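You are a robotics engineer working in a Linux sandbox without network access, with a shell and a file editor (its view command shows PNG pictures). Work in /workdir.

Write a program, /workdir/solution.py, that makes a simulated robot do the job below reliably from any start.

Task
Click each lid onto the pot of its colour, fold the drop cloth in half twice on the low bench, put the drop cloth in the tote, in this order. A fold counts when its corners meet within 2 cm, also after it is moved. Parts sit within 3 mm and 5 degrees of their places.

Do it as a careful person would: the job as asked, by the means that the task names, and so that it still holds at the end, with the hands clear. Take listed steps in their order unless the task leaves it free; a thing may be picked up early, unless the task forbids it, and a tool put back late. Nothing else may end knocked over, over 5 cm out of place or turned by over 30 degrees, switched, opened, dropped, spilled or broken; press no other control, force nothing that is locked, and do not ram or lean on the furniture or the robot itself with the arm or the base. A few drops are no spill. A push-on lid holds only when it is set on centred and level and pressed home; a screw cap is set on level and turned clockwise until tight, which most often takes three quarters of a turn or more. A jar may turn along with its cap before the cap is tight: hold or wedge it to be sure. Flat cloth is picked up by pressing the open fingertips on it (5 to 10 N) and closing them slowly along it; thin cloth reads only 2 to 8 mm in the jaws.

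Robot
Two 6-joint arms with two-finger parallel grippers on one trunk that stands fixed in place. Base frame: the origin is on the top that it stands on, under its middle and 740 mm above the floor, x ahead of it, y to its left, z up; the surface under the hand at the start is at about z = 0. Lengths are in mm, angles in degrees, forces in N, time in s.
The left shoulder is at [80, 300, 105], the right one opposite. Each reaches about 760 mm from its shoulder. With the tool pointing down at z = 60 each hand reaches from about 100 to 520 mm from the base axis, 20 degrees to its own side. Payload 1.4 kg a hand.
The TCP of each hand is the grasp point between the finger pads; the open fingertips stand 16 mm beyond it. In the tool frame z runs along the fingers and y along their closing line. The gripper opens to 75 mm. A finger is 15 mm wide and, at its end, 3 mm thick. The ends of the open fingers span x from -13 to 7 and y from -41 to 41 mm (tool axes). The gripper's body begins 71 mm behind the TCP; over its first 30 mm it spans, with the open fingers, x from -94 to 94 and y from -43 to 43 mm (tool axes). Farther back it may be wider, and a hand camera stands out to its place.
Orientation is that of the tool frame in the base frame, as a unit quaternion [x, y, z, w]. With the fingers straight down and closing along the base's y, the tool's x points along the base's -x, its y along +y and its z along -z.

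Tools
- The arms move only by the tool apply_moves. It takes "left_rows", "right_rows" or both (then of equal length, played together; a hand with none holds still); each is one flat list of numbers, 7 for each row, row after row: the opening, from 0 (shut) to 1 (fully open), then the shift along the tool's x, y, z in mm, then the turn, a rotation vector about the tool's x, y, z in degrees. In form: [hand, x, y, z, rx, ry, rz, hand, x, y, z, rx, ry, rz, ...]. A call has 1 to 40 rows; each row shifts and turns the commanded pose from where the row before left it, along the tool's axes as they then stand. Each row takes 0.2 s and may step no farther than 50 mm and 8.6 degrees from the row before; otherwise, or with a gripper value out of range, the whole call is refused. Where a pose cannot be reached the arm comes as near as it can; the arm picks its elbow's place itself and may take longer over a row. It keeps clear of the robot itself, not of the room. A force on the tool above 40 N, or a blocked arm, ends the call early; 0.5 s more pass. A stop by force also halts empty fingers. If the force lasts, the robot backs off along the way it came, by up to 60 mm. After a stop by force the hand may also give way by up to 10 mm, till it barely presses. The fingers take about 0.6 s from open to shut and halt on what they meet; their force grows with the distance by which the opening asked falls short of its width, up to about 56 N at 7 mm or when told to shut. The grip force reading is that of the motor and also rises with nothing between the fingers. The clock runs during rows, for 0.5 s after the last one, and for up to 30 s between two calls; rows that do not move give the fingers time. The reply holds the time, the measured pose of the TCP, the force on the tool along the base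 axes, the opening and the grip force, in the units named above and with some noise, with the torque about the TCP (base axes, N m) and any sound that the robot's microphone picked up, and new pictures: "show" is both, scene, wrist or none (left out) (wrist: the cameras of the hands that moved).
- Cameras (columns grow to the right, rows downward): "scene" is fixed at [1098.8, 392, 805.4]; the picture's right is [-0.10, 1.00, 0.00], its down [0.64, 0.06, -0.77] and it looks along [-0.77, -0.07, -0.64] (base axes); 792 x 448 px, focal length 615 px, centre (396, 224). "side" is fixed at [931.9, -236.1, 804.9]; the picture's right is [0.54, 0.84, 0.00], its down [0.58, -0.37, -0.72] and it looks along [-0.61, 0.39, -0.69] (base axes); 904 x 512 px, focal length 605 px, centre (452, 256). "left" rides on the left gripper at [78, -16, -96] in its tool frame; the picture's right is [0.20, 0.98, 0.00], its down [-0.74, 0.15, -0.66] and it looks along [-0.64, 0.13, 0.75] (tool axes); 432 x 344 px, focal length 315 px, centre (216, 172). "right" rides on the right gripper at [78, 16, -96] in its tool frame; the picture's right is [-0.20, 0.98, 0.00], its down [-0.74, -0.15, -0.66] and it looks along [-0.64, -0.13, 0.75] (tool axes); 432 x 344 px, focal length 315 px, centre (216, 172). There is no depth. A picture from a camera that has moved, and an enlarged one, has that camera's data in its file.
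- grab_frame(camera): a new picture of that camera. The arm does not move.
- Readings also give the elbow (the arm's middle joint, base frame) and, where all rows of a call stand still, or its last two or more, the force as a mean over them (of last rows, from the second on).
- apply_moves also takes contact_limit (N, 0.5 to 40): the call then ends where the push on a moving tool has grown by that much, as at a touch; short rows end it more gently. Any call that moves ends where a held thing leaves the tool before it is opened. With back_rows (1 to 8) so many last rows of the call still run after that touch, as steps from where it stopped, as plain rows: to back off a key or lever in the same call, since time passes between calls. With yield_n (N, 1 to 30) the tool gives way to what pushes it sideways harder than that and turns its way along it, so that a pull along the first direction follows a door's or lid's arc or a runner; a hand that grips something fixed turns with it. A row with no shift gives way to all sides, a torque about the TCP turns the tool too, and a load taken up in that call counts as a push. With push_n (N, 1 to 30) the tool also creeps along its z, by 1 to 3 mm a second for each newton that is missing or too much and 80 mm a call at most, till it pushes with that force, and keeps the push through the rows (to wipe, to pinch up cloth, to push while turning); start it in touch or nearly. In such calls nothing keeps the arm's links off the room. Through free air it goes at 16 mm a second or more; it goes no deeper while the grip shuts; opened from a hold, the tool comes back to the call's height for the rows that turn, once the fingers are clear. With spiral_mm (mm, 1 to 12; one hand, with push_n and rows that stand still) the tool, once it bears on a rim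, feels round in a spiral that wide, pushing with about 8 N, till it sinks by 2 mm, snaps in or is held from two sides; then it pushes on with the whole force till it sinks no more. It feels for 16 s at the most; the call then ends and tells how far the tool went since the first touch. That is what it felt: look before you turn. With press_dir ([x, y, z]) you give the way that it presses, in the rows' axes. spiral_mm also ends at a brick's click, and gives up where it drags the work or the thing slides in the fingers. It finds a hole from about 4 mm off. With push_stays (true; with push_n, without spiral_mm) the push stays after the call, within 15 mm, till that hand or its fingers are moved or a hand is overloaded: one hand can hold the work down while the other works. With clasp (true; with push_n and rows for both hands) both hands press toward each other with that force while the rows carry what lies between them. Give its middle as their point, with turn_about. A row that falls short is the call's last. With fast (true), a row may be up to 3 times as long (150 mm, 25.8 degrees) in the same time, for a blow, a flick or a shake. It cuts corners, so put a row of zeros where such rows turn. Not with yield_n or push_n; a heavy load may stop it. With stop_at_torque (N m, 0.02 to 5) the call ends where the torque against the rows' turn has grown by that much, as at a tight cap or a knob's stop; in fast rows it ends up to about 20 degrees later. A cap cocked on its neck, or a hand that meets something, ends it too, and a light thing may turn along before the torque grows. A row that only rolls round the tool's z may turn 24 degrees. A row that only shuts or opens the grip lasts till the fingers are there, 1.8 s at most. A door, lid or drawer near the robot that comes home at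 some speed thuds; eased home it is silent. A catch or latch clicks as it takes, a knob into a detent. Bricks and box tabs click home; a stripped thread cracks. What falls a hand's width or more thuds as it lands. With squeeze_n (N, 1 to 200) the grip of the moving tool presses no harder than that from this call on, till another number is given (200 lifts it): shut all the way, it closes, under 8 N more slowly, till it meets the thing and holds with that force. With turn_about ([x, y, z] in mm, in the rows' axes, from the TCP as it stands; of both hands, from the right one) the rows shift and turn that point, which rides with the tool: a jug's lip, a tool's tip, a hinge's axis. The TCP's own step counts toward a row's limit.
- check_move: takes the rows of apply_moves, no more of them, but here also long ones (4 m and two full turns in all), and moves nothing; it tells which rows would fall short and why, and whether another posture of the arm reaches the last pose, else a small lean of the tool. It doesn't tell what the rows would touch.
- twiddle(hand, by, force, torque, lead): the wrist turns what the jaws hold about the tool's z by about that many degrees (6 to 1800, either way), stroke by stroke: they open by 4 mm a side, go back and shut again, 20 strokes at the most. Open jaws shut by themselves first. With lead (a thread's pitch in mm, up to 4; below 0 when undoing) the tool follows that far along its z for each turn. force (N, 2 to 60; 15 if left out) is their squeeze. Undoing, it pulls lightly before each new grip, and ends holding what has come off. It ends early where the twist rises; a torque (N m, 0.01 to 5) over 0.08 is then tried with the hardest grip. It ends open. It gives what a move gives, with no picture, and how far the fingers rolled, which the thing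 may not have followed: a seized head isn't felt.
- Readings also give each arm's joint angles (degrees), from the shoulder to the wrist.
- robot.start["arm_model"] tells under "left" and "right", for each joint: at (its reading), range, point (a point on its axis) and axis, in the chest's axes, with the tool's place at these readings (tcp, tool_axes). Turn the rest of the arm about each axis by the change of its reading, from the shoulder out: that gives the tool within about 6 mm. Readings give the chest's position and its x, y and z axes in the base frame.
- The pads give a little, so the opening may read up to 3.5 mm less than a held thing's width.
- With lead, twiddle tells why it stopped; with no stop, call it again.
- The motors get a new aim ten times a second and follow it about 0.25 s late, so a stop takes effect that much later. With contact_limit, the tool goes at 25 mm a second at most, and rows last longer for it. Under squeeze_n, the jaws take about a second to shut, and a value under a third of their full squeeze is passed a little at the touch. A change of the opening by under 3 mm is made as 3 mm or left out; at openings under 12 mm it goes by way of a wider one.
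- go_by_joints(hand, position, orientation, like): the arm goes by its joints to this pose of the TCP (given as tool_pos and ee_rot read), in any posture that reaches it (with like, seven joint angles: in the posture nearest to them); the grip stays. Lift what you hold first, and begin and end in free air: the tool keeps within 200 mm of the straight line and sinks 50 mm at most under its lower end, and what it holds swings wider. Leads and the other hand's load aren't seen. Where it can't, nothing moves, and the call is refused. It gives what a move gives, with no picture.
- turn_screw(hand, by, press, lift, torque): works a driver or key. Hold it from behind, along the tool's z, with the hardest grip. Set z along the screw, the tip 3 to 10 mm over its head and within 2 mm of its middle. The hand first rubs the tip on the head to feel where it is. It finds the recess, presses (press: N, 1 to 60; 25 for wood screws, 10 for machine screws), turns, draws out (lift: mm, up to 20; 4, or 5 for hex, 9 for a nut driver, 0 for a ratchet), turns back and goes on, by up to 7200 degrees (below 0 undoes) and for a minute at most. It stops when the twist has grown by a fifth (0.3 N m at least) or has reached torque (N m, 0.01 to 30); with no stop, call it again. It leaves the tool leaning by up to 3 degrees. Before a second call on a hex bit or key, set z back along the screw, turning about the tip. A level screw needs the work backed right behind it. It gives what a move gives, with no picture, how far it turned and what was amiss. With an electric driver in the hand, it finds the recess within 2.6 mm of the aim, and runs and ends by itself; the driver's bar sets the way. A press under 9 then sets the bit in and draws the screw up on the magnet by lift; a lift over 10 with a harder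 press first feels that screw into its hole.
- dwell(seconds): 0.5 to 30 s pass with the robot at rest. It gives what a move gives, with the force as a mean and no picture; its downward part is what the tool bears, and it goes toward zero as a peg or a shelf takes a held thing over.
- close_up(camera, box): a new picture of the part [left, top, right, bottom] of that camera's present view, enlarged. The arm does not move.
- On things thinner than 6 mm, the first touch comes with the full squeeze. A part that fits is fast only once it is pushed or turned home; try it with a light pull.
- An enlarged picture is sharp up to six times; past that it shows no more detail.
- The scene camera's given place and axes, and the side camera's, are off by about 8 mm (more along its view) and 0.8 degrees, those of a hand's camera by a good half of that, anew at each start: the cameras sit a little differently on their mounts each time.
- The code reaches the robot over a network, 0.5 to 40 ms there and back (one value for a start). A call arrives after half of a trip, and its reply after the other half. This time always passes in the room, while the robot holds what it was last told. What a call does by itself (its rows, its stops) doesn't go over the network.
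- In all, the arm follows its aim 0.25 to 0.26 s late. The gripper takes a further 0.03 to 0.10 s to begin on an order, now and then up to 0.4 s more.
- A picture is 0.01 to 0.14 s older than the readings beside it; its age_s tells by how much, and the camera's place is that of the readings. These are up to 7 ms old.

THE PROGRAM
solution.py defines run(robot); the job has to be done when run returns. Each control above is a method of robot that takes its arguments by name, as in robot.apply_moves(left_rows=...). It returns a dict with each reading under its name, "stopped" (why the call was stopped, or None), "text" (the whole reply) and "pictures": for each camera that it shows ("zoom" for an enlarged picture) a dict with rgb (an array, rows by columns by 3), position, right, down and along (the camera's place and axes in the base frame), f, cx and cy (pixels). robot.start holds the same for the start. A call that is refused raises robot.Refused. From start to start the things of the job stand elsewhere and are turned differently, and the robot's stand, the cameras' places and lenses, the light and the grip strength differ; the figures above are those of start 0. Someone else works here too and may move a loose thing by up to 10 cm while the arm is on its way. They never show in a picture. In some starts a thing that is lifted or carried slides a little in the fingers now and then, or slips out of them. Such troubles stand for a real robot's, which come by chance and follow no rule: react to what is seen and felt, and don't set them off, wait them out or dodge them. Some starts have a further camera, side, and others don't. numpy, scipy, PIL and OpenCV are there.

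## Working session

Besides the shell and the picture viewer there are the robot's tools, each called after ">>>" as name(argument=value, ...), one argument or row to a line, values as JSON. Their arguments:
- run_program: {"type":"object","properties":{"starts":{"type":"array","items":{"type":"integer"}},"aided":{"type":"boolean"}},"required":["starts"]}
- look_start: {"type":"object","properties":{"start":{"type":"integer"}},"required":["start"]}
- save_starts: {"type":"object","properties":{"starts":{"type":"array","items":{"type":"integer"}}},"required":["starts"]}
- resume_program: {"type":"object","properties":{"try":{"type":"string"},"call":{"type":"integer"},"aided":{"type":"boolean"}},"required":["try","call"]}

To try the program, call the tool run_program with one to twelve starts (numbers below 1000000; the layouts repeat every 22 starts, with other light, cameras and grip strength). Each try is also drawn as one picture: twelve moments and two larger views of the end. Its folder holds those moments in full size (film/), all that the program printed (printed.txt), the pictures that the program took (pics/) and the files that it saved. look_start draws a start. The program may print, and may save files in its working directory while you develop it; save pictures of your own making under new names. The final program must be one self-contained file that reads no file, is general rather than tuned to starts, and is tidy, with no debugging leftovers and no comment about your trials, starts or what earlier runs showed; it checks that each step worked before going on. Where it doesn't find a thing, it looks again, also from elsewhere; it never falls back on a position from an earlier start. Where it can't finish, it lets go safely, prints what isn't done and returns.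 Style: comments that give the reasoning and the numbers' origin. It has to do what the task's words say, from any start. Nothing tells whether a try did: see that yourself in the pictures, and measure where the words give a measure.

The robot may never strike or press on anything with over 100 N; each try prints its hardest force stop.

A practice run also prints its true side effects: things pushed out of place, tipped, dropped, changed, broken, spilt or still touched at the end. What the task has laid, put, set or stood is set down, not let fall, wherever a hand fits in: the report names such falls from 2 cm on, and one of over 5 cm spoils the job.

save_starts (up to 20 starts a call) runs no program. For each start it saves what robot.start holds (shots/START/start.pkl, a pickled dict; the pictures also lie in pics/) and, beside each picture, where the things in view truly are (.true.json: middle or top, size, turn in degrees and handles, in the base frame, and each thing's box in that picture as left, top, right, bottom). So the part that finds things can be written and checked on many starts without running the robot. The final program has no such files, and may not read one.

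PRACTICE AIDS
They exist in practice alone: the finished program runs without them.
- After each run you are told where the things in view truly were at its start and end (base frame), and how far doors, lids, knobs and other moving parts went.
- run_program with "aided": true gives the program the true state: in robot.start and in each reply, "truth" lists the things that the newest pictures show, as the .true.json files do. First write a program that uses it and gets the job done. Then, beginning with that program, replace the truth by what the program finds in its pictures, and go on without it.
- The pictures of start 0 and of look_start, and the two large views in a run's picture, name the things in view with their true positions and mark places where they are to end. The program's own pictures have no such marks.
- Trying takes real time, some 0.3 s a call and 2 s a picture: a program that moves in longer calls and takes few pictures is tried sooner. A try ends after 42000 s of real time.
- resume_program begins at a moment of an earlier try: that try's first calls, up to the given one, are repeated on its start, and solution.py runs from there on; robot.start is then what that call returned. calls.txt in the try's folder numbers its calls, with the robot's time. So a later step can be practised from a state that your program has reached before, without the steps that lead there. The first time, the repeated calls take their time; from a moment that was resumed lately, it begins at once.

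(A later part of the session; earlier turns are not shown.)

```bash
cd /workdir && cat dev/ks.py dev/kept.py dev/at.py dev/nt.sh dev/pk.py; sh dev/nt.sh 042_start0 '##|TROUBLE|corners|close|frame' 230 | sed -n 1,70p
```

```text
"""ks.py RUN regex cols [width]: kept shots whose 'name tag H|F' matches; fixed ones cropped round the cloth"""
from kept import *
import re
cols=int(sys.argv[3]);W=int(sys.argv[4]) if len(sys.argv)>4 else 1700//cols
ims=[]
for s in shots(sys.argv[1]):
    t='%s %s %s'%(s.name,s.tag,'H' if s.hand else 'F')
    if not re.search(sys.argv[2],t): continue
    im=s.rgb
    if not s.hand and s.corners is not None:
        P=np.vstack([s.corners,[s.middle]]);u=s.pixel(P);c=(u.min(0)+u.max(0))/2;h=max(np.ptp(u[:,0])/2,np.ptp(u[:,1])/2/.8)+90/s.mm_per_pixel(P.mean(0));k=W/2/h
        im=cv2.warpAffine(im,np.array([[k,0,W/2-k*c[0]],[0,k,W*.4-k*c[1]]]),(W,int(W*.8)),flags=cv2.INTER_CUBIC)
    else: im=cv2.resize(im,(W,int(W*im.shape[0]/im.shape[1])),interpolation=cv2.INTER_AREA)[:int(W*.8)].copy()
    ims.append(label(im,t[4:-2]))
print(len(ims));sheet(ims,cols,'/workdir/view/a.png')
import sys,glob,pickle,numpy as np,cv2
sys.path.insert(0,'/workdir/dev')
import lib
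from cam import sheet
np.set_printoptions(precision=1,suppress=True,linewidth=170)
def shots(pat):
    out=[]
    for f in sorted(glob.glob('/workdir/runs/'+pat+'*/kept.pkl')):
        h=open(f,'rb')
        while True:
            try: d=pickle.load(h)
            except EOFError: break
            s=lib.Shot.__new__(lib.Shot);s.__dict__.update(d);s.size=np.array(s.rgb.shape[1::-1])
            s.hidden=np.unpackbits(d['hidden'])[:s.size.prod()].reshape(s.rgb.shape[:2]);s.name=f.split('/')[-2].replace('_start','/')+':%d'%s.call
            out.append(s)
    return out
def label(im,t): cv2.putText(im,t,(3,12),0,.42,(255,0,255),1);return im
"""at.py RUN regex cols [first]: the hand shots at the notes that match, with the true corners"""
from kept import *
import re
seen=set();ims=[];cols=int(sys.argv[3]);W=1900//cols
S=shots(sys.argv[1])
for f in sorted(glob.glob('/workdir/runs/'+sys.argv[1]+'*/notes.txt')):
    run=f.split('/')[-2].replace('_start','/');L=open(f).read().split('\n');last=-9
    for i,l in enumerate(L):
        if not re.search(sys.argv[2],run+' '+l): continue
        call=int(l.split(':')[0]);skip=len(sys.argv)>4 and call-last<4;last=call
        ss=[s for s in S if s.name==run+':%d'%call and s.hand]
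        if skip or not ss or (run,call) in seen: continue
        seen.add((run,call))
        s=ss[-1];im=s.rgb.copy()
        if s.corners is not None:
            for k,c in enumerate(s.corners):
                if (c-s.place)@s.axes[2]>20:
                    u=s.pixel(c).astype(int);cv2.circle(im,tuple(map(int,u)),4,(255,0,0),1);cv2.putText(im,str(k),(int(u[0])+4,int(u[1])),0,.5,(255,0,0),1)
        im=cv2.resize(im,(W,int(W*im.shape[0]/im.shape[1])),interpolation=cv2.INTER_AREA)
        ims.append(label(im,s.name[4:]))
print(len(ims));sheet(ims,cols,'/workdir/view/a.png')
# nt.sh RUN regex
for d in /workdir/runs/$1*; do echo "== ${d##*/}"; grep -E "$2" $d/notes.txt | cut -c1-${3:-230}; done
"""pk.py cols width file... : sheet of run pictures 'RUN/START/NNN'"""
import sys,glob
from cam import *
cols=int(sys.argv[1]);W=int(sys.argv[2]);ims=[]
for a in sys.argv[3:]:
    r,s,ns=a.split('/')
    for n in ns.split(','):
        f=glob.glob('/workdir/runs/%s_start%s/pics/%03d_*.png'%(r,s,int(n)))[0]
        im=cv2.imread(f)[:,:,::-1];k=W/im.shape[1];im=cv2.resize(im,None,fx=k,fy=k,interpolation=cv2.INTER_AREA if k<1 else cv2.INTER_CUBIC)
        cv2.putText(im,s+':'+f.split('/')[-1][:-4],(4,14),0,.45,(255,0,255),1);ims.append(im)
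sheet(ims,cols,'/workdir/view/a.png')
== 042_start0
49: corners left [318.  184.7   1. ] [Corner([352.7 236.8] in 5 angle 77 straight 0.32 hems [-5.6 -3.1]), Corner([345.6 247.7] in 75 angle 81 straight 0.25 hems [-2.8 -4.2]), Corner([444.5 182.3] in 138 angle 127 straight 0.14 hem
52: corners left [263.  342.2   1. ] [Corner([355.  238.2] in 8 angle 101 straight 0.68 hems [-5.8 -5.2]), Corner([285.9 380.4] in 3 angle 75 straight 0.61 hems [0.1 2.7]), Corner([277.5 336. ] in 12 angle 58 straight 0.64 hems [-
55: corners left [490.5 254.7   1. ] [Corner([471.5 188.1] in 130 angle 125 straight 0.89 hems [-1.  -2.1]), Corner([522.7 323.2] in -156 angle 90 straight 0.32 hems [-2.5 -1. ]), Corner([413.6 328.5] in -49 angle 110 straight 0.3
58: corners left [378.  377.2   1. ] [Corner([287.7 381.4] in 2 angle 74 straight 0.64 hems [2.8 3.7]), Corner([390.7 227.4] in 64 angle 84 straight 0.50 hems [-1.7 -7.6]), Corner([322.7 410.7] in -76 angle 127 straight 1.00 hems 
61: close [Corner([285.8 380.1] in 3 angle 70 straight 0.75 hems [6.6 6.9])]
68: ## end t=106 [[282, 373, 4], [364, 294, 1], [316, 183, 9], [513, 251, 1]] sides [113 121 208 261] [('l', 0, 23, 3.9, 'N')]
68: frame [210.  146.8   0. ] 60.00 cost 8.73
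86: ## tail 399 t=140 [[320, 351, 318], [352, 339, 89], [218, 150, 13], [272, 376, 1]] sides [231 243 232 321] [('l', 0, 28, 3.3, 'N'), ('r', 2, 24, 2.4, 'N')]
100: ## span 548 t=166 [[410, 464, 494], [274, 338, 350], [365, -53, 536], [293, 130, 346]] sides [234 442 273 383] [('l', 0, 32, 3.3, 'N'), ('r', 2, 11, 2.4, 'N')]
100: frame [230.  206.8   0. ] 0.00 cost 3.05
104: ## flaps t=174 [[354, 530, 114], [277, 409, 1], [355, 8, 134], [267, 221, 1]] sides [182 429 266 340] [('l', 0, 25, 3.3, 'N'), ('r', 2, 22, 2.4, 'N')]
110: corners left [240.  206.8   0. ] [Corner([246.2 213.6] in -2 angle 92 straight 1.00 hems [3.2 3.9]), Corner([300.8 308.2] in 70 angle 94 straight 0.00 hems [0.1 2.4])]
113: close [Corner([245.7 213.5] in -2 angle 92 straight 1.00 hems [7.5 8.5])]
126: ## span 277 t=214 [[387, 286, 88], [369, -8, 90], [373, -4, 549], [365, 243, 520]] sides [294 459 248 434] [('l', 3, 24, 2.1, 'N'), ('r', 2, 19, 2.4, 'N')]
136: ## rolled 299 t=236 [[391, 211, 98], [462, 2, 97], [371, 4, 540], [344, 256, 525]] sides [220 452 253 431] [('l', 3, 23, 2.1, 'N'), ('r', 2, 15, 2.7, 'N')]
136: frame [190.  166.8   0. ] -20.00 cost 23.94
142: ## laid t=245 [[323, 490, 4], [234, 155, 1], [473, 87, 238], [560, 346, 223]] sides [346 343 273 353] [('l', 3, 21, 1.8, 'N'), ('r', 2, 17, 2.4, 'N')]
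148: corners right [204.4 184.9   0. ] [Corner([229.5 161.5] in 47 angle 81 straight 0.29 hems [-0.  3.]), Corner([263.1 143.4] in 36 angle 104 straight 0.11 hems [ 5.8 -0.6])]
151: corners right [249.7 206.    0. ] [Corner([226.6 169. ] in 34 angle 95 straight 0.21 hems [-1.6  4.8])]
154: corners left [317.3 495.    0. ] [Corner([317.5 496.7] in -64 angle 85 straight 1.00 hems [3.1 3.2])]
157: close [Corner([316.4 494.1] in -61 angle 87 straight 1.00 hems [6.8 8.3])]
162: TROUBLE the cloth's edge does not lie flat
164: ## trouble t=278 [[327, 488, 14], [217, 169, 1], [373, 125, 7], [553, 380, 32]] sides [337 162 313 251] [('l', 0, 16, 2.1, 'N')]
164: frame [210.  146.8   0. ] 60.00 cost 8.73
185: ## tail 415 t=316 [[312, 356, 348], [302, 377, 57], [238, 118, 1], [228, 340, 1]] sides [291 272 222 357] [('l', 0, 17, 1.8, 'N'), ('r', 2, 26, 2.4, 'r')]
200: ## span 585 t=344 [[364, 487, 552], [490, 315, 414], [378, -50, 525], [459, 129, 337]] sides [253 397 271 428] [('l', 0, 18, 1.8, 'N'), ('r', 2, 11, 2.4, 'r')]
200: frame [210.  166.8   0. ] 10.00 cost 9.77
204: ## flaps t=352 [[285, 552, 131], [321, 362, 3], [359, -4, 119], [257, 170, 1]] sides [231 385 233 404] [('l', 0, 14, 1.8, 'N'), ('r', 2, 21, 2.4, 'r')]
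210: corners right [219.8 168.5   0. ] [Corner([252.8 173.9] in 53 angle 91 straight 0.57 hems [ 0.6 -3.7]), Corner([290.4 149.2] in 35 angle 113 straight 0.57 hems [ 2.8 -2. ])]
213: corners right [271.4 106.5   0. ] [Corner([250.6 178.6] in 60 angle 99 straight 0.46 hems [-0.4 -3. ]), Corner([285.6 150.1] in 31 angle 105 straight 0.36 hems [ 2.8 -1.3]), Corner([353.6 125.9] in 89 angle 146 straight 0.43 
216: corners right [192.6 265.3   0. ] [Corner([250.5 174.6] in 51 angle 96 straight 0.57 hems [-0.3 -1.7]), Corner([249.2 239. ] in 19 angle 111 straight 0.00 hems [-0.3  6.4]), Corner([284.6 177.9] in 152 angle 71 straight 0.57 
219: corners right [193.2 377.1   0. ] [Corner([249.1 234.2] in 25 angle 99 straight 0.00 hems [-0.4  8.9])]
219: TROUBLE no corner of the cloth lies flat
221: ## trouble t=370 [[287, 555, 131], [313, 372, 2], [339, 137, 3], [256, 170, 1]] sides [225 236  89 407] [('l', 0, 14, 1.8, 'N')]
221: frame [210.  146.8   0. ] 60.00 cost 8.73
243: ## tail 450 t=414 [[316, 350, 347], [376, 358, 46], [147, 121, 6], [273, 306, 1]] sides [307 331 223 351] [('l', 0, 14, 1.8, 'N'), ('r', 2, 33, 2.7, 'r')]
256: ## span 579 t=438 [[382, 461, 533], [370, 280, 342], [369, -61, 522], [255, 108, 361]] sides [263 385 259 412] [('l', 0, 17, 1.8, 'N'), ('r', 2, 18, 2.4, 'r')]
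256: frame [210.  166.8   0. ] 10.00 cost 10.11
260: ## flaps t=446 [[288, 545, 132], [278, 330, 1], [354, -6, 121], [262, 161, 3]] sides [251 364 224 405] [('l', 0, 13, 1.8, 'N'), ('r', 2, 30, 2.4, 'r')]
266: corners right [219.8 168.5   0. ] [Corner([264.2 148. ] in 44 angle 133 straight 1.00 hems [ 1.  -1.8])]
269: corners right [271.4 106.5   0. ] [Corner([259.3 150. ] in 44 angle 134 straight 0.93 hems [ 0.9 -2. ]), Corner([342.7 116.4] in 93 angle 136 straight 0.79 hems [-0.8  3.1])]
272: corners right [192.6 265.3   0. ] [Corner([247.9 353.4] in 13 angle 145 straight 0.43 hems [-1.8 -7.3])]
275: corners right [193.2 377.1   0. ] [Corner([249.8 355.7] in 10 angle 149 straight 0.36 hems [-0.8 -6. ]), Corner([250.3 233.6] in 24 angle 99 straight 0.00 hems [-0.4  9.6])]
275: TROUBLE no corner of the cloth lies flat
277: ## trouble t=464 [[291, 548, 133], [269, 341, 1], [320, 148, 2], [268, 175, 3]] sides [246 199  58 395] [('l', 0, 13, 1.8, 'N')]
292: corners left [426.   90.7   1. ] [Corner([430.2  79. ] in 126 angle 80 straight 0.75 hems [-0.2 -1.5]), Corner([442.5 213.5] in -118 angle 78 straight 0.54 hems [-0.  -0.6]), Corner([365.9  96.3] in 22 angle 76 straight 0.29 
295: corners left [256.  138.2   1. ] [Corner([253.  140.2] in 43 angle 121 straight 0.57 hems [ 3.9 -1.7]), Corner([232.9 188.3] in 12 angle 125 straight 0.43 hems [-1.1 -1.2]), Corner([370.2  93.1] in 15 angle 64 straight 0.18 h
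298: corners left [378.5 458.2   1. ] [Corner([370.8 535.7] in -150 angle 112 straight 0.64 hems [-1.9 -1.5]), Corner([316.6 556.8] in -53 angle 71 straight 0.54 hems [-3.9 -1.7]), Corner([328.1 582.5] in -108 angle 82 straight 0.
301: corners left [328.5 560.7   1. ] [Corner([372.  526.8] in -150 angle 108 straight 0.64 hems [-3.  -0.8]), Corner([316.3 546.9] in -52 angle 69 straight 0.61 hems [-4.1 -2.6]), Corner([343.6 575.5] in -127 angle 76 straight 0.
314: ## end t=524 [[271, 536, 3], [269, 341, 1], [321, 147, 4], [271, 174, 2]] sides [195 200  56 362] [('l', 2, 98, 2.1, 'r')]
314: frame [210.  146.8   0. ] 60.00 cost 8.33
337: ## tail 371 t=564 [[244, 183, 1], [147, 164, 1], [328, 344, 190], [310, 370, 113]] sides [ 98 317  83 227] [('l', 2, 95, 2.1, 'r'), ('r', 1, 60, 2.1, 'r')]
341: TROUBLE the cloth was not carried through: out of reach
343: ## trouble t=575 [[354, -72, 375], [384, -13, 417], [424, 245, 505], [328, 320, 366]] sides [ 78 275 184 392] [('l', 2, 104, 2.1, 'r'), ('r', 1, 127, 1.8, 'r')]
364: corners left [279.4 153.3   1. ] [Corner([279.8 143.4] in 73 angle 78 straight 0.61 hems [-0.4  0.9]), Corner([363.3 179. ] in 139 angle 98 straight 0.64 hems [-1.5 -1.2]), Corner([364.  226.9] in -149 angle 115 straight 0.54
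365: corners left [184.4 318.3   1. ] []
368: corners left [396.9 338.3   1. ] [Corner([355.  357.5] in -118 angle 86 straight 0.54 hems [-1.2 -1.2]), Corner([391.2 231.7] in 81 angle 81 straight 0.21 hems [-0.7 -2.5]), Corner([391.7 353.2] in -79 angle 75 straight 0.32 
382: ## end t=654 [[288, 160, 6], [210, 286, 19], [326, 276, 1], [271, 288, 1]] sides [148 117  56 129] [('l', 0, 11, 3.6, 'r')]
382: frame [210.  146.8   0. ] 60.00 cost 7.93
399: ## tail 295 t=688 [[337, 344, 199], [345, 220, 22], [217, 118, 1], [214, 131, 0]] sides [216 165  13 316] [('l', 0, 8, 3.6, 'r'), ('r', 2, 9, 2.7, 'r')]
412: ## span 420 t=713 [[356, 380, 546], [308, 399, 359], [390, -29, 317], [384, 20, 527]] sides [193 437 215 361] [('l', 0, 12, 3.3, 'r'), ('r', 3, 37, 2.7, 'r')]
412: frame [330.  186.8   0. ] -10.00 cost 19.91
416: ## flaps t=721 [[507, 361, 135], [402, 345, 12], [268, 50, 13], [428, -15, 75]] sides [162 324 183 388] [('l', 0, 9, 3.3, 'r'), ('r', 3, 46, 2.7, 'r')]
422: corners right [339.8 185.1   0. ] []
425: corners right [367.1 109.2   0. ] [Corner([459.1 169.8] in -21 angle 102 straight 0.18 hems [-0.9 -4. ]), Corner([473.4 149.8] in 90 angle 109 straight 0.54 hems [ 1.6 -2.2])]
428: corners right [347.4 285.3   0. ] [Corner([421.6 334.5] in -67 angle 77 straight 0.32 hems [ 3.5 -2.1]), Corner([363.  139.8] in 30 angle 81 straight 0.18 hems [-0.7  5.9]), Corner([422.  371.8] in -16 angle 129 straight 0.54
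431: corners right [386.2 390.1   0. ] [Corner([433.2 403.4] in -58 angle 101 straight 0.21 hems [-1.7 -0.5]), Corner([410.8 365.6] in -10 angle 125 straight 0.64 hems [-0.7  5.5]), Corner([472.8 402.4] in -117 angle 114 straight 
431: TROUBLE no corner of the cloth lies flat
433: ## trouble t=738 [[508, 360, 134], [403, 348, 12], [276, 51, 12], [449, 114, 4]] sides [161 323 184 284] [('l', 0, 8, 3.3, 'r')]
```

```bash
cd /workdir/dev && python3 at.py 042 '042/(0 (210|266)|14 4(22|78)|9 305|5 310|1 465|2 459|15 332): corners' 4; grep -n "no corner" /workdir/runs/042_*/notes.txt | cut -c1-120
```

```text
9
/workdir/runs/042_start0/notes.txt:121:219: TROUBLE no corner of the cloth lies flat
/workdir/runs/042_start0/notes.txt:157:275: TROUBLE no corner of the cloth lies flat
/workdir/runs/042_start0/notes.txt:235:431: TROUBLE no corner of the cloth lies flat
/workdir/runs/042_start0/notes.txt:282:526: TROUBLE no corner of the cloth lies flat
/workdir/runs/042_start1/notes.txt:40:130: TROUBLE no corner of the cloth lies flat
/workdir/runs/042_start1/notes.txt:83:219: TROUBLE no corner of the cloth lies flat
/workdir/runs/042_start1/notes.txt:231:417: TROUBLE no corner of the cloth lies flat
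/workdir/runs/042_start1/notes.txt:269:474: TROUBLE no corner of the cloth lies flat
/workdir/runs/042_start13/notes.txt:41:130: TROUBLE no corner of the cloth lies flat
/workdir/runs/042_start13/notes.txt:265:470: TROUBLE no corner of the cloth lies flat
/workdir/runs/042_start14/notes.txt:273:431: TROUBLE no corner of the cloth lies flat
/workdir/runs/042_start14/notes.txt:311:487: TROUBLE no corner of the cloth lies flat
/workdir/runs/042_start15/notes.txt:42:138: TROUBLE no corner of the cloth lies flat
/workdir/runs/042_start15/notes.txt:108:251: TROUBLE no corner of the cloth lies flat
/workdir/runs/042_start15/notes.txt:170:341: TROUBLE no corner of the cloth lies flat
/workdir/runs/042_start19/notes.txt:271:400: TROUBLE no corner of the cloth lies flat
/workdir/runs/042_start19/notes.txt:310:459: TROUBLE no corner of the cloth lies flat
/workdir/runs/042_start2/notes.txt:54:150: TROUBLE no corner of the cloth lies flat
/workdir/runs/042_start2/notes.txt:191:366: TROUBLE no corner of the cloth lies flat
/workdir/runs/042_start2/notes.txt:251:468: TROUBLE no corner of the cloth lies flat
/workdir/runs/042_start26/notes.txt:145:261: TROUBLE no corner of the cloth lies flat
/workdir/runs/042_start33/notes.txt:38:127: TROUBLE no corner of the cloth lies flat
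/workdir/runs/042_start33/notes.txt:236:427: TROUBLE no corner of the cloth lies flat
/workdir/runs/042_start5/notes.txt:41:128: TROUBLE no corner of the cloth lies flat
/workdir/runs/042_start5/notes.txt:169:319: TROUBLE no corner of the cloth lies flat
/workdir/runs/042_start9/notes.txt:52:146: TROUBLE no corner of the cloth lies flat
/workdir/runs/042_start9/notes.txt:96:232: TROUBLE no corner of the cloth lies flat
/workdir/runs/042_start9/notes.txt:141:314: TROUBLE no corner of the cloth lies flat
/workdir/runs/042_start9/notes.txt:176:369: TROUBLE no corner of the cloth lies flat
/workdir/runs/042_start9/notes.txt:210:422: TROUBLE no corner of the cloth lies flat
```

View /workdir/view/a.png

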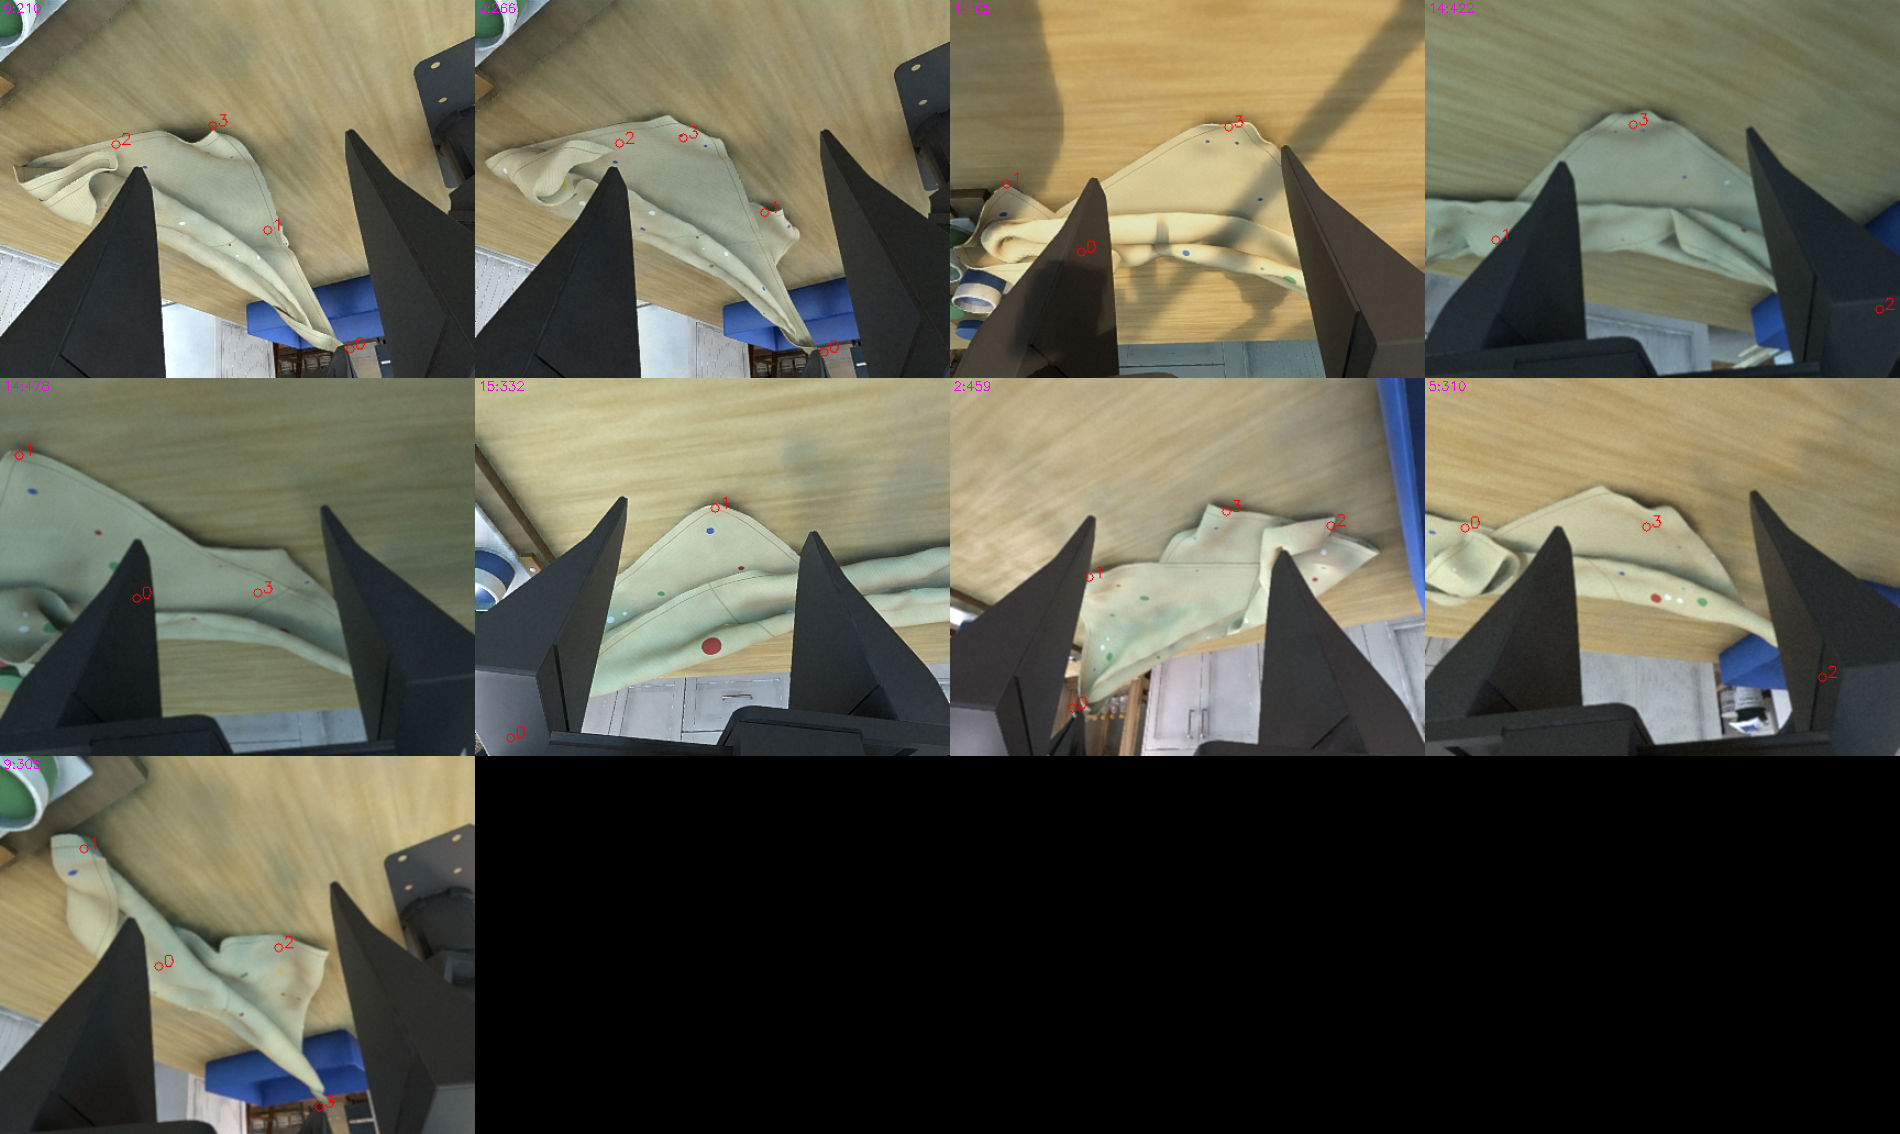

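```bash
cd /workdir/dev && cat > zc.py <<'EOF'
"""zc.py RUN regex cols [half_mm]: fixed shots that match, cropped round each low corner"""
from kept import *
import re
cols=int(sys.argv[3]);W=1900//cols;half=float(sys.argv[4]) if len(sys.argv)>4 else 70
ims=[]
for s in shots(sys.argv[1]):
    t='%s %s %s'%(s.name,s.tag,'H' if s.hand else 'F')
    if s.hand or s.corners is None or not re.search(sys.argv[2],t): continue
    for k in np.argsort(s.corners[:,2])[:2]:
        P=s.corners[k];c=s.pixel(P+[0,0,20]);h=half/s.mm_per_pixel(P);kk=W/2/h
        if not s.shows(P): continue
        im=cv2.warpAffine(s.rgb,np.array([[kk,0,W/2-kk*c[0]],[0,kk,W*.5-kk*c[1]]]),(W,W),flags=cv2.INTER_CUBIC)
        u=(s.pixel(P)-c)*kk+W/2;cv2.circle(im,tuple(map(int,u)),3,(255,0,0),1)
        ims.append(label(im,t[4:-2]+' c%d'%k))
print(len(ims));sheet(ims,cols,'/workdir/view/a.png')
EOF
python3 zc.py 042 '042/(0:(100|200|256)|14:4[0-9]+|15:32[0-9]|1:45[0-9]|5:30[0-9]) span' 6 90
```

```text
31
```

View /workdir/view/a.png

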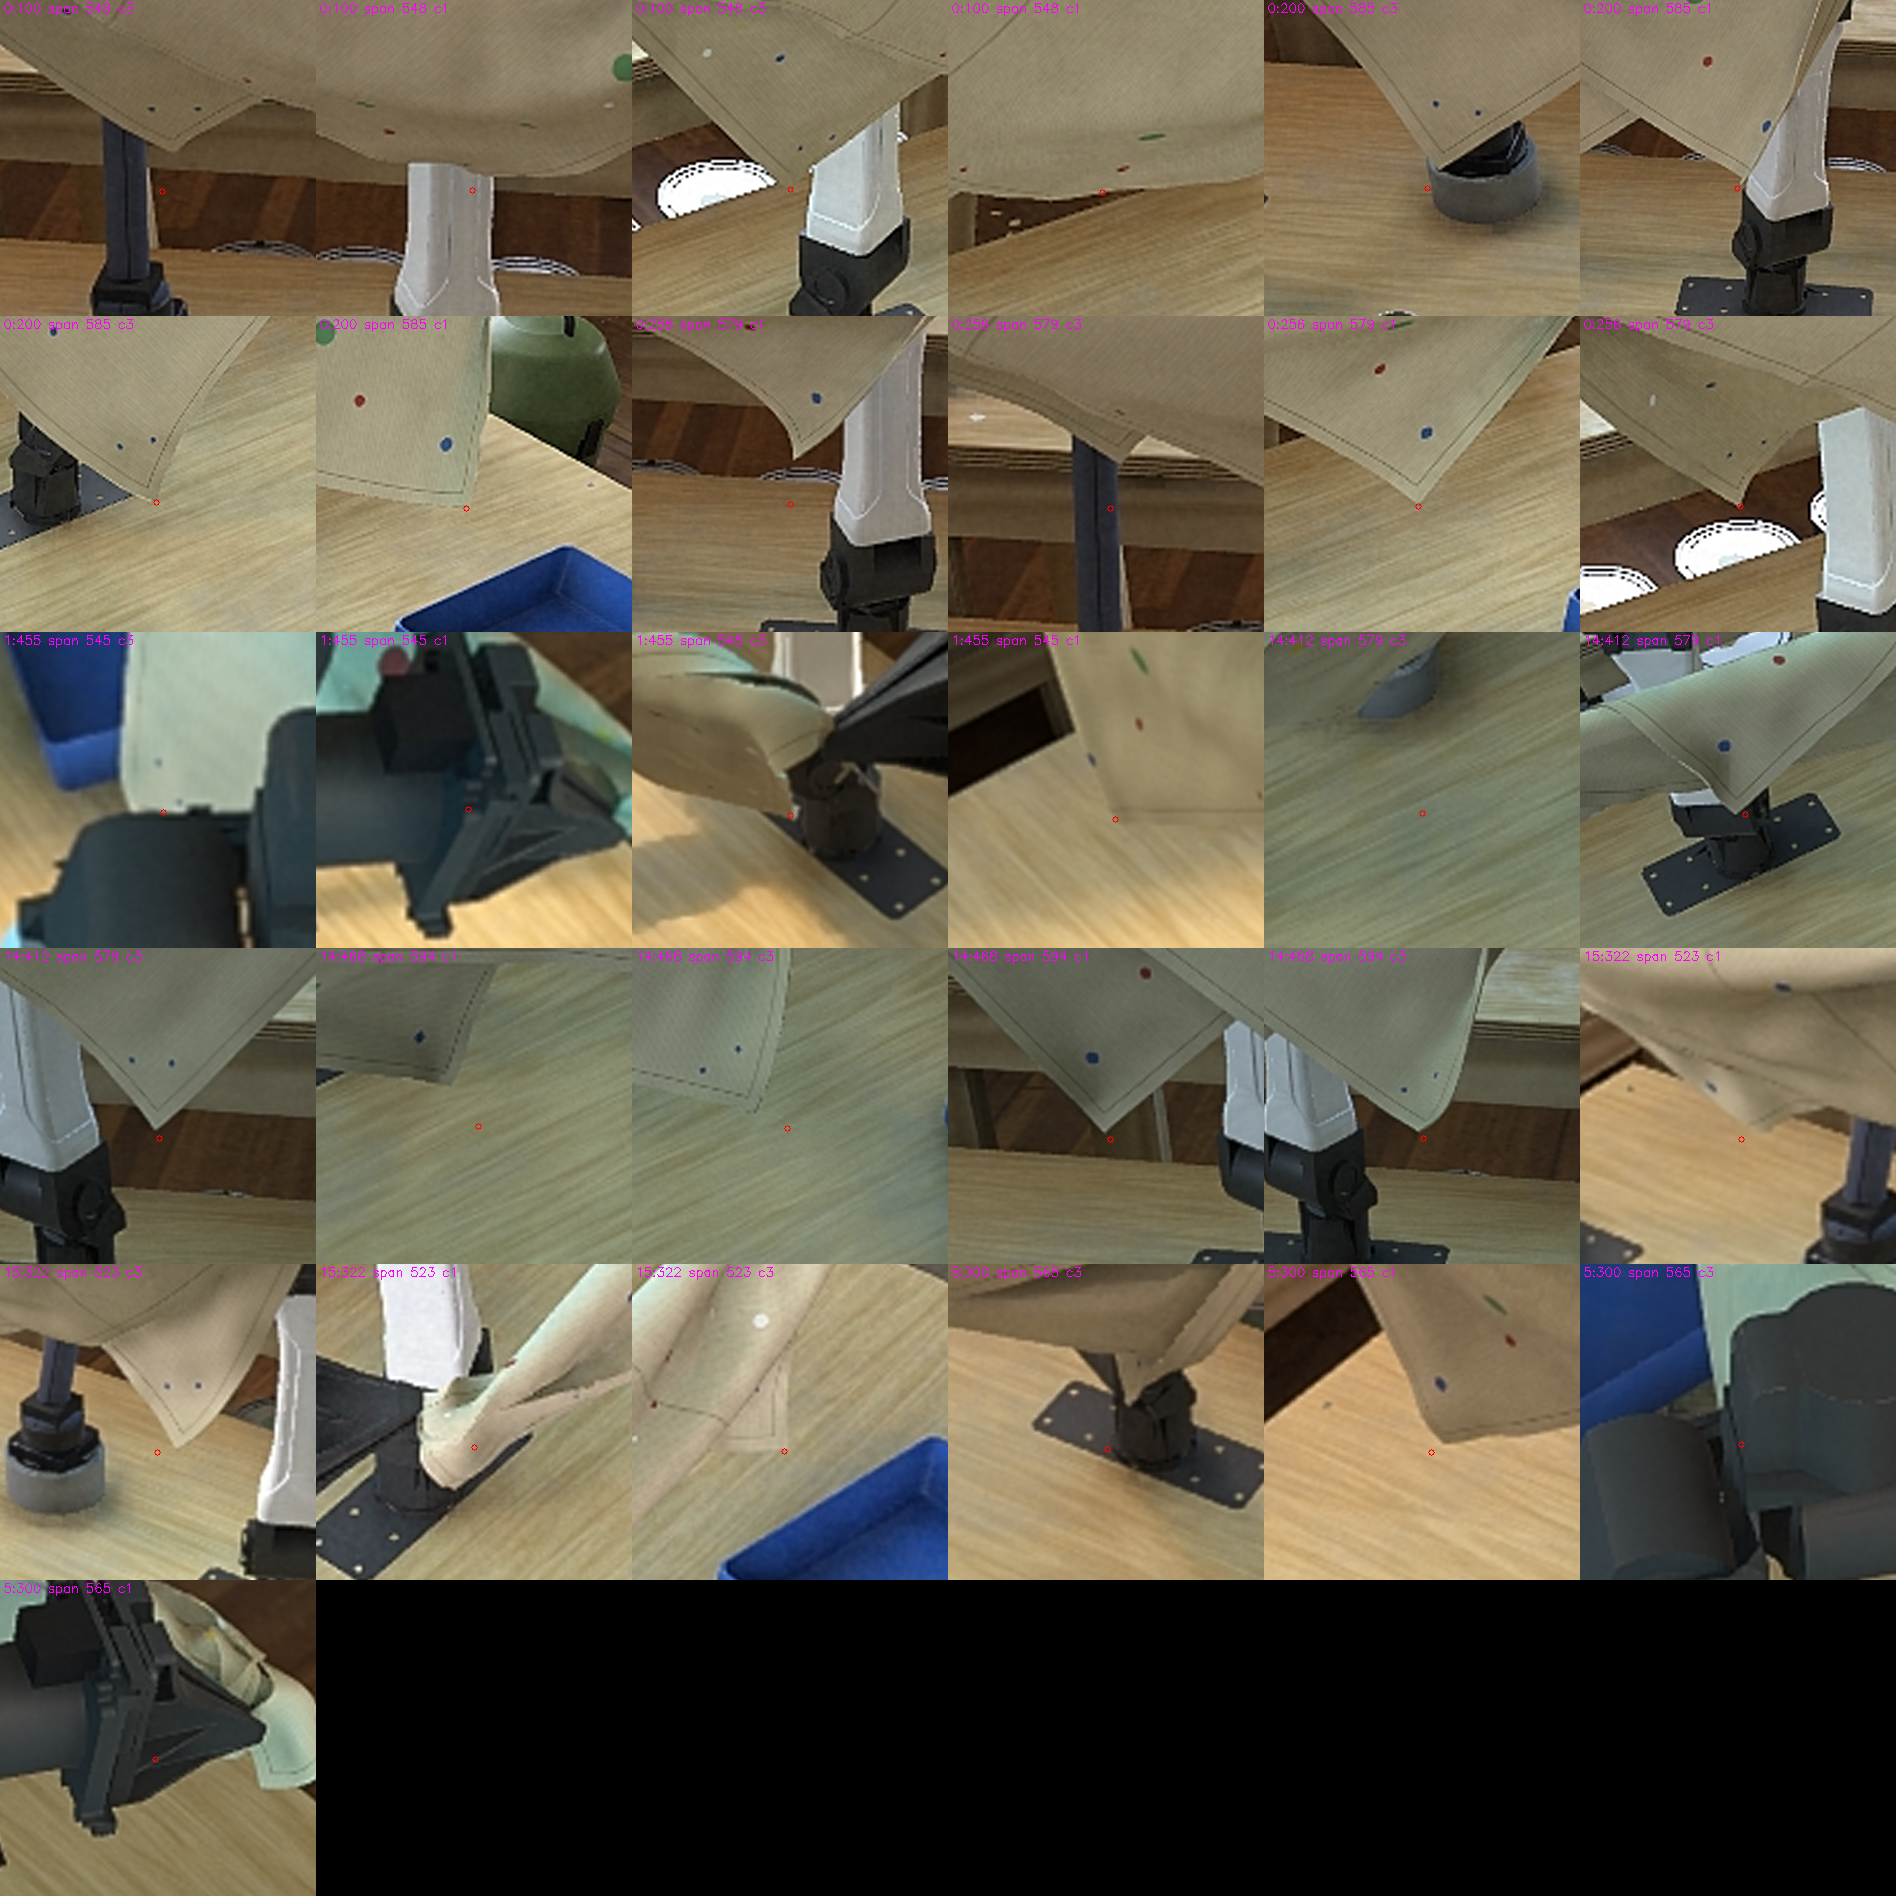

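```bash
cd /workdir && cp -r src bak/src_042 && cat sub.py mk.sh build.py && sed -n 1,200p src/d_survey.py | head -150
```

```text
def sub(path,old,new,count=1):
    path='/workdir/src/'+path if '/' not in path else path
    s=open(path).read(); assert old in s,(path,old); open(path,'w').write(s.replace(old,new,count))
def between(path,start,end,new):
    path='/workdir/src/'+path if '/' not in path else path
    s=open(path).read(); a=s.index(start); b=s.index(end,a) if end else len(s); open(path,'w').write(s[:a]+new+s[b:])
cd /workdir; cat exp/util.py - > exp/_x.py; python3 build.py exp/_x.py
import sys,glob,re
src=''.join(open(f).read() for f in sorted(glob.glob('/workdir/src/[a-y]_*.py')))
open('/workdir/dev/lib.py','w').write(src+'\ndef note(*a): print(*a)\ndef keep(*a): pass\ndef see(*a): pass\n')
if len(sys.argv)>1:
    open('/workdir/solution.py','w').write(src+'\n\n'+open('/workdir/dev/devtools.py').read()+'\n\n'+open(sys.argv[1]).read())
else:
    src+=open(glob.glob('/workdir/src/z_*.py')[0]).read()
    open('/workdir/solution.py','w').write(re.sub(r'(?m)^ *(note|keep|see)\(.*\n','',src))


# ----------------------------------------------------------------------------
# The survey: finding pots, lids and tote, and calibrating on them
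# ----------------------------------------------------------------------------

# Where things may stand: the part of the low bench that an arm can reach.
BENCH_X, BENCH_Y = np.arange(60, 760, 6.0), np.arange(-900, 1000, 6.0)
FINGER_END = np.array([4.7, 1.7, 15.5])  # a finger's outermost point; y from its pad


class Clutter:
    """Stands for whatever has not been found yet; a crumpled cloth is the highest."""

    @staticmethod
    def distance(points):
        return points[..., 2] - 100


class Fingers:
    """The hand as a body in its own picture: it rides on the joints with the camera."""

    def __init__(self, shot):
        self.shot = shot

    @property
    def place(self):
        return self.shot.tcp

    @property
    def axes(self):
        return self.shot.tool

    @property
    def twists(self):
        twists = {unknown: twist.copy() for unknown, twist in self.shot.twists.items()}
        twists[self.shot.arm.errors][:, 12:18] = 0  # the mount moves the camera alone
        return twists


def sight_fingers(shots):
    """Finds the fingertips, which tie the camera to the hand. Over several pictures only
    the black fingers stay dark."""
    shot = shots[0]
    bright = np.percentile([s.rgb.max(2) for s in shots], 70, axis=0).astype(np.float32)
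    points, pixels = [], []
    for side in (-1, 1):
        end = FINGER_END * [1, side, 1] + [0, side * shot.opening / 2, 0]
        root = end - [6, -3 * side, 25]
        guess, behind = shot.pixel(shot.tcp + np.array([end, root]) @ shot.tool.T)
        corner = np.round(guess).astype(int) - 35
        window = cv2.resize(bright[corner[1]:corner[1] + 80, corner[0]:corner[0] + 70], None,
                            fx=4, fy=4)
        dark = window < np.percentile(window, [8, 70]).mean()
        labels = cv2.connectedComponents(dark.astype(np.uint8))[1]
        if dark[-1].any():
            finger = labels == np.bincount(labels[-1][dark[-1]]).argmax()
            inside = (np.argwhere(finger)[:, ::-1] + 0.5) / 4 - 0.5 + corner
            ahead = inside @ unit(guess - behind)
            points.append(end)
            pixels.append(inside[ahead > ahead.max() - 3].mean(0))
    return [Sighting.of_points(shot, Fingers(shot), np.array(points), np.array(pixels), 0.6)
            ] if points else []


def densest(shots, colours, size):
    """The place on the bench round which the pictures show most of all these colours."""
    x, y = grid(BENCH_X, BENCH_Y)
    places = np.c_[x, y, 0 * x + 30]
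    total = 0
    for shot in shots:
        maps = [cv2.GaussianBlur(shot.sample(shot.scores[c], places).reshape(len(BENCH_X), -1) ** 2,
                                 (0, 0), size / 6, borderType=cv2.BORDER_CONSTANT) for c in colours]
        total = total + np.prod(maps, 0) ** (1 / len(colours))
    return at_height(places[total.argmax()], 0)


def square_round(centre, half, step, z):
    x, y = grid(*[np.arange(-half, half + 1, step)] * 2)
    return at_height(centre + np.c_[x, y, x], z)


def quality(sightings):
    """The share of a body's visible outline that lies on an edge of its colour."""
    fitting = visible = 0
    for sighting in sightings:
        tolerance = max(1.2, 1.0 / sighting.shot.mm_per_pixel(sighting.body.place))
        fitting += (np.abs(sighting.misfit()[0]) * sighting.noise < tolerance).sum()
        visible += sighting.visible
    return fitting / max(visible, 20)


def trace(shots, body, known, reach):
    """Fits one body to these pictures, ever more narrowly. Gives the last sightings."""
    for reach in np.geomspace(reach, 1.5, 4):
        seen = [s for s in (match_outline(shot, body, known, reach) for shot in shots) if s]
        adjust([s for s in seen if s.share > 0.3], [body.pose], 2)
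    return seen


def seek(shots, colour, kind, places, known):
    """The likeliest pot or lid of this colour at one of these places, and how sure it is."""
    fit, views = 0.0, 0.0
    for shot in shots:
        taken = shot.hidden.copy()
        for body in known:
            if body.colour == colour:
                parts = body.outline((shot.place - body.place) @ body.axes)
                rim = body.place + np.vstack([part[0] for part in parts]) @ body.axes.T
                pixels = np.clip(shot.pixel(rim), -9000, 9000).astype(np.int32)
                cv2.fillConvexPoly(taken, cv2.convexHull(pixels), 1)
        middles = places + 0.7 * kind.HEIGHT * UP
        free = shot.shows(middles) & (shot.sample(taken, middles) == 0)
        fit, views = fit + free * pattern_fit(shot, colour, kind, places), views + free
    fit /= np.maximum(views, max(1, len(shots) / 3))
    best = None, 0.0
    for _ in range(3):
        place, peak = places[fit.argmax()], fit.max()
        if peak < 0.25:
            break
        body = kind(colour, place, kind.GIVE)
        sure = quality(trace(shots, body, known, 8))
        best = max(best, (body, sure * min(1, peak + 0.45)), key=lambda pair: pair[1])
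        fit[norm(places - place) < 30] = 0
    return best


def seek_tote(shot, around):
    places = square_round(around, 150, 10, 0)
    yaws = np.arange(-90, 90, 6) * DEG
    fits = np.array([pattern_fit(shot, "blue", Tote, places, yaw) for yaw in yaws])
    yaw, place = np.unravel_index(fits.argmax(), fits.shape)
    tote = Tote("blue", places[place], Tote.GIVE, yaws[yaw])
    sightings = lock_on(shot, [tote], [tote.pose], 22)
    share = sightings[0].share if sightings else 0
    return tote, share * min(1, fits.max() + 0.3)


class Surveyor(Mover):
    def __init__(self, robot):
        super().__init__(robot)
        pictures = robot.start["pictures"]
        self.cameras = {name: Unknown(np.repeat([7, 12, 0.6 * DEG], [2, 1, 3]))
                        for name in ("scene", "side") if name in pictures}
        self.wide = {name: FixedShot(pictures[name], errors, ())
                     for name, errors in self.cameras.items()}
        self.mounts = {arm: HandShot(pictures[arm.name], arm, self.other(arm)) for arm in self.arms}
        self.pots, self.lids, self.capped, self.tote = {}, {}, {}, None
        self.board, self.lid_side = None, np.zeros(3)  # about its middle; from pots to lids
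        self.sightings = []
```

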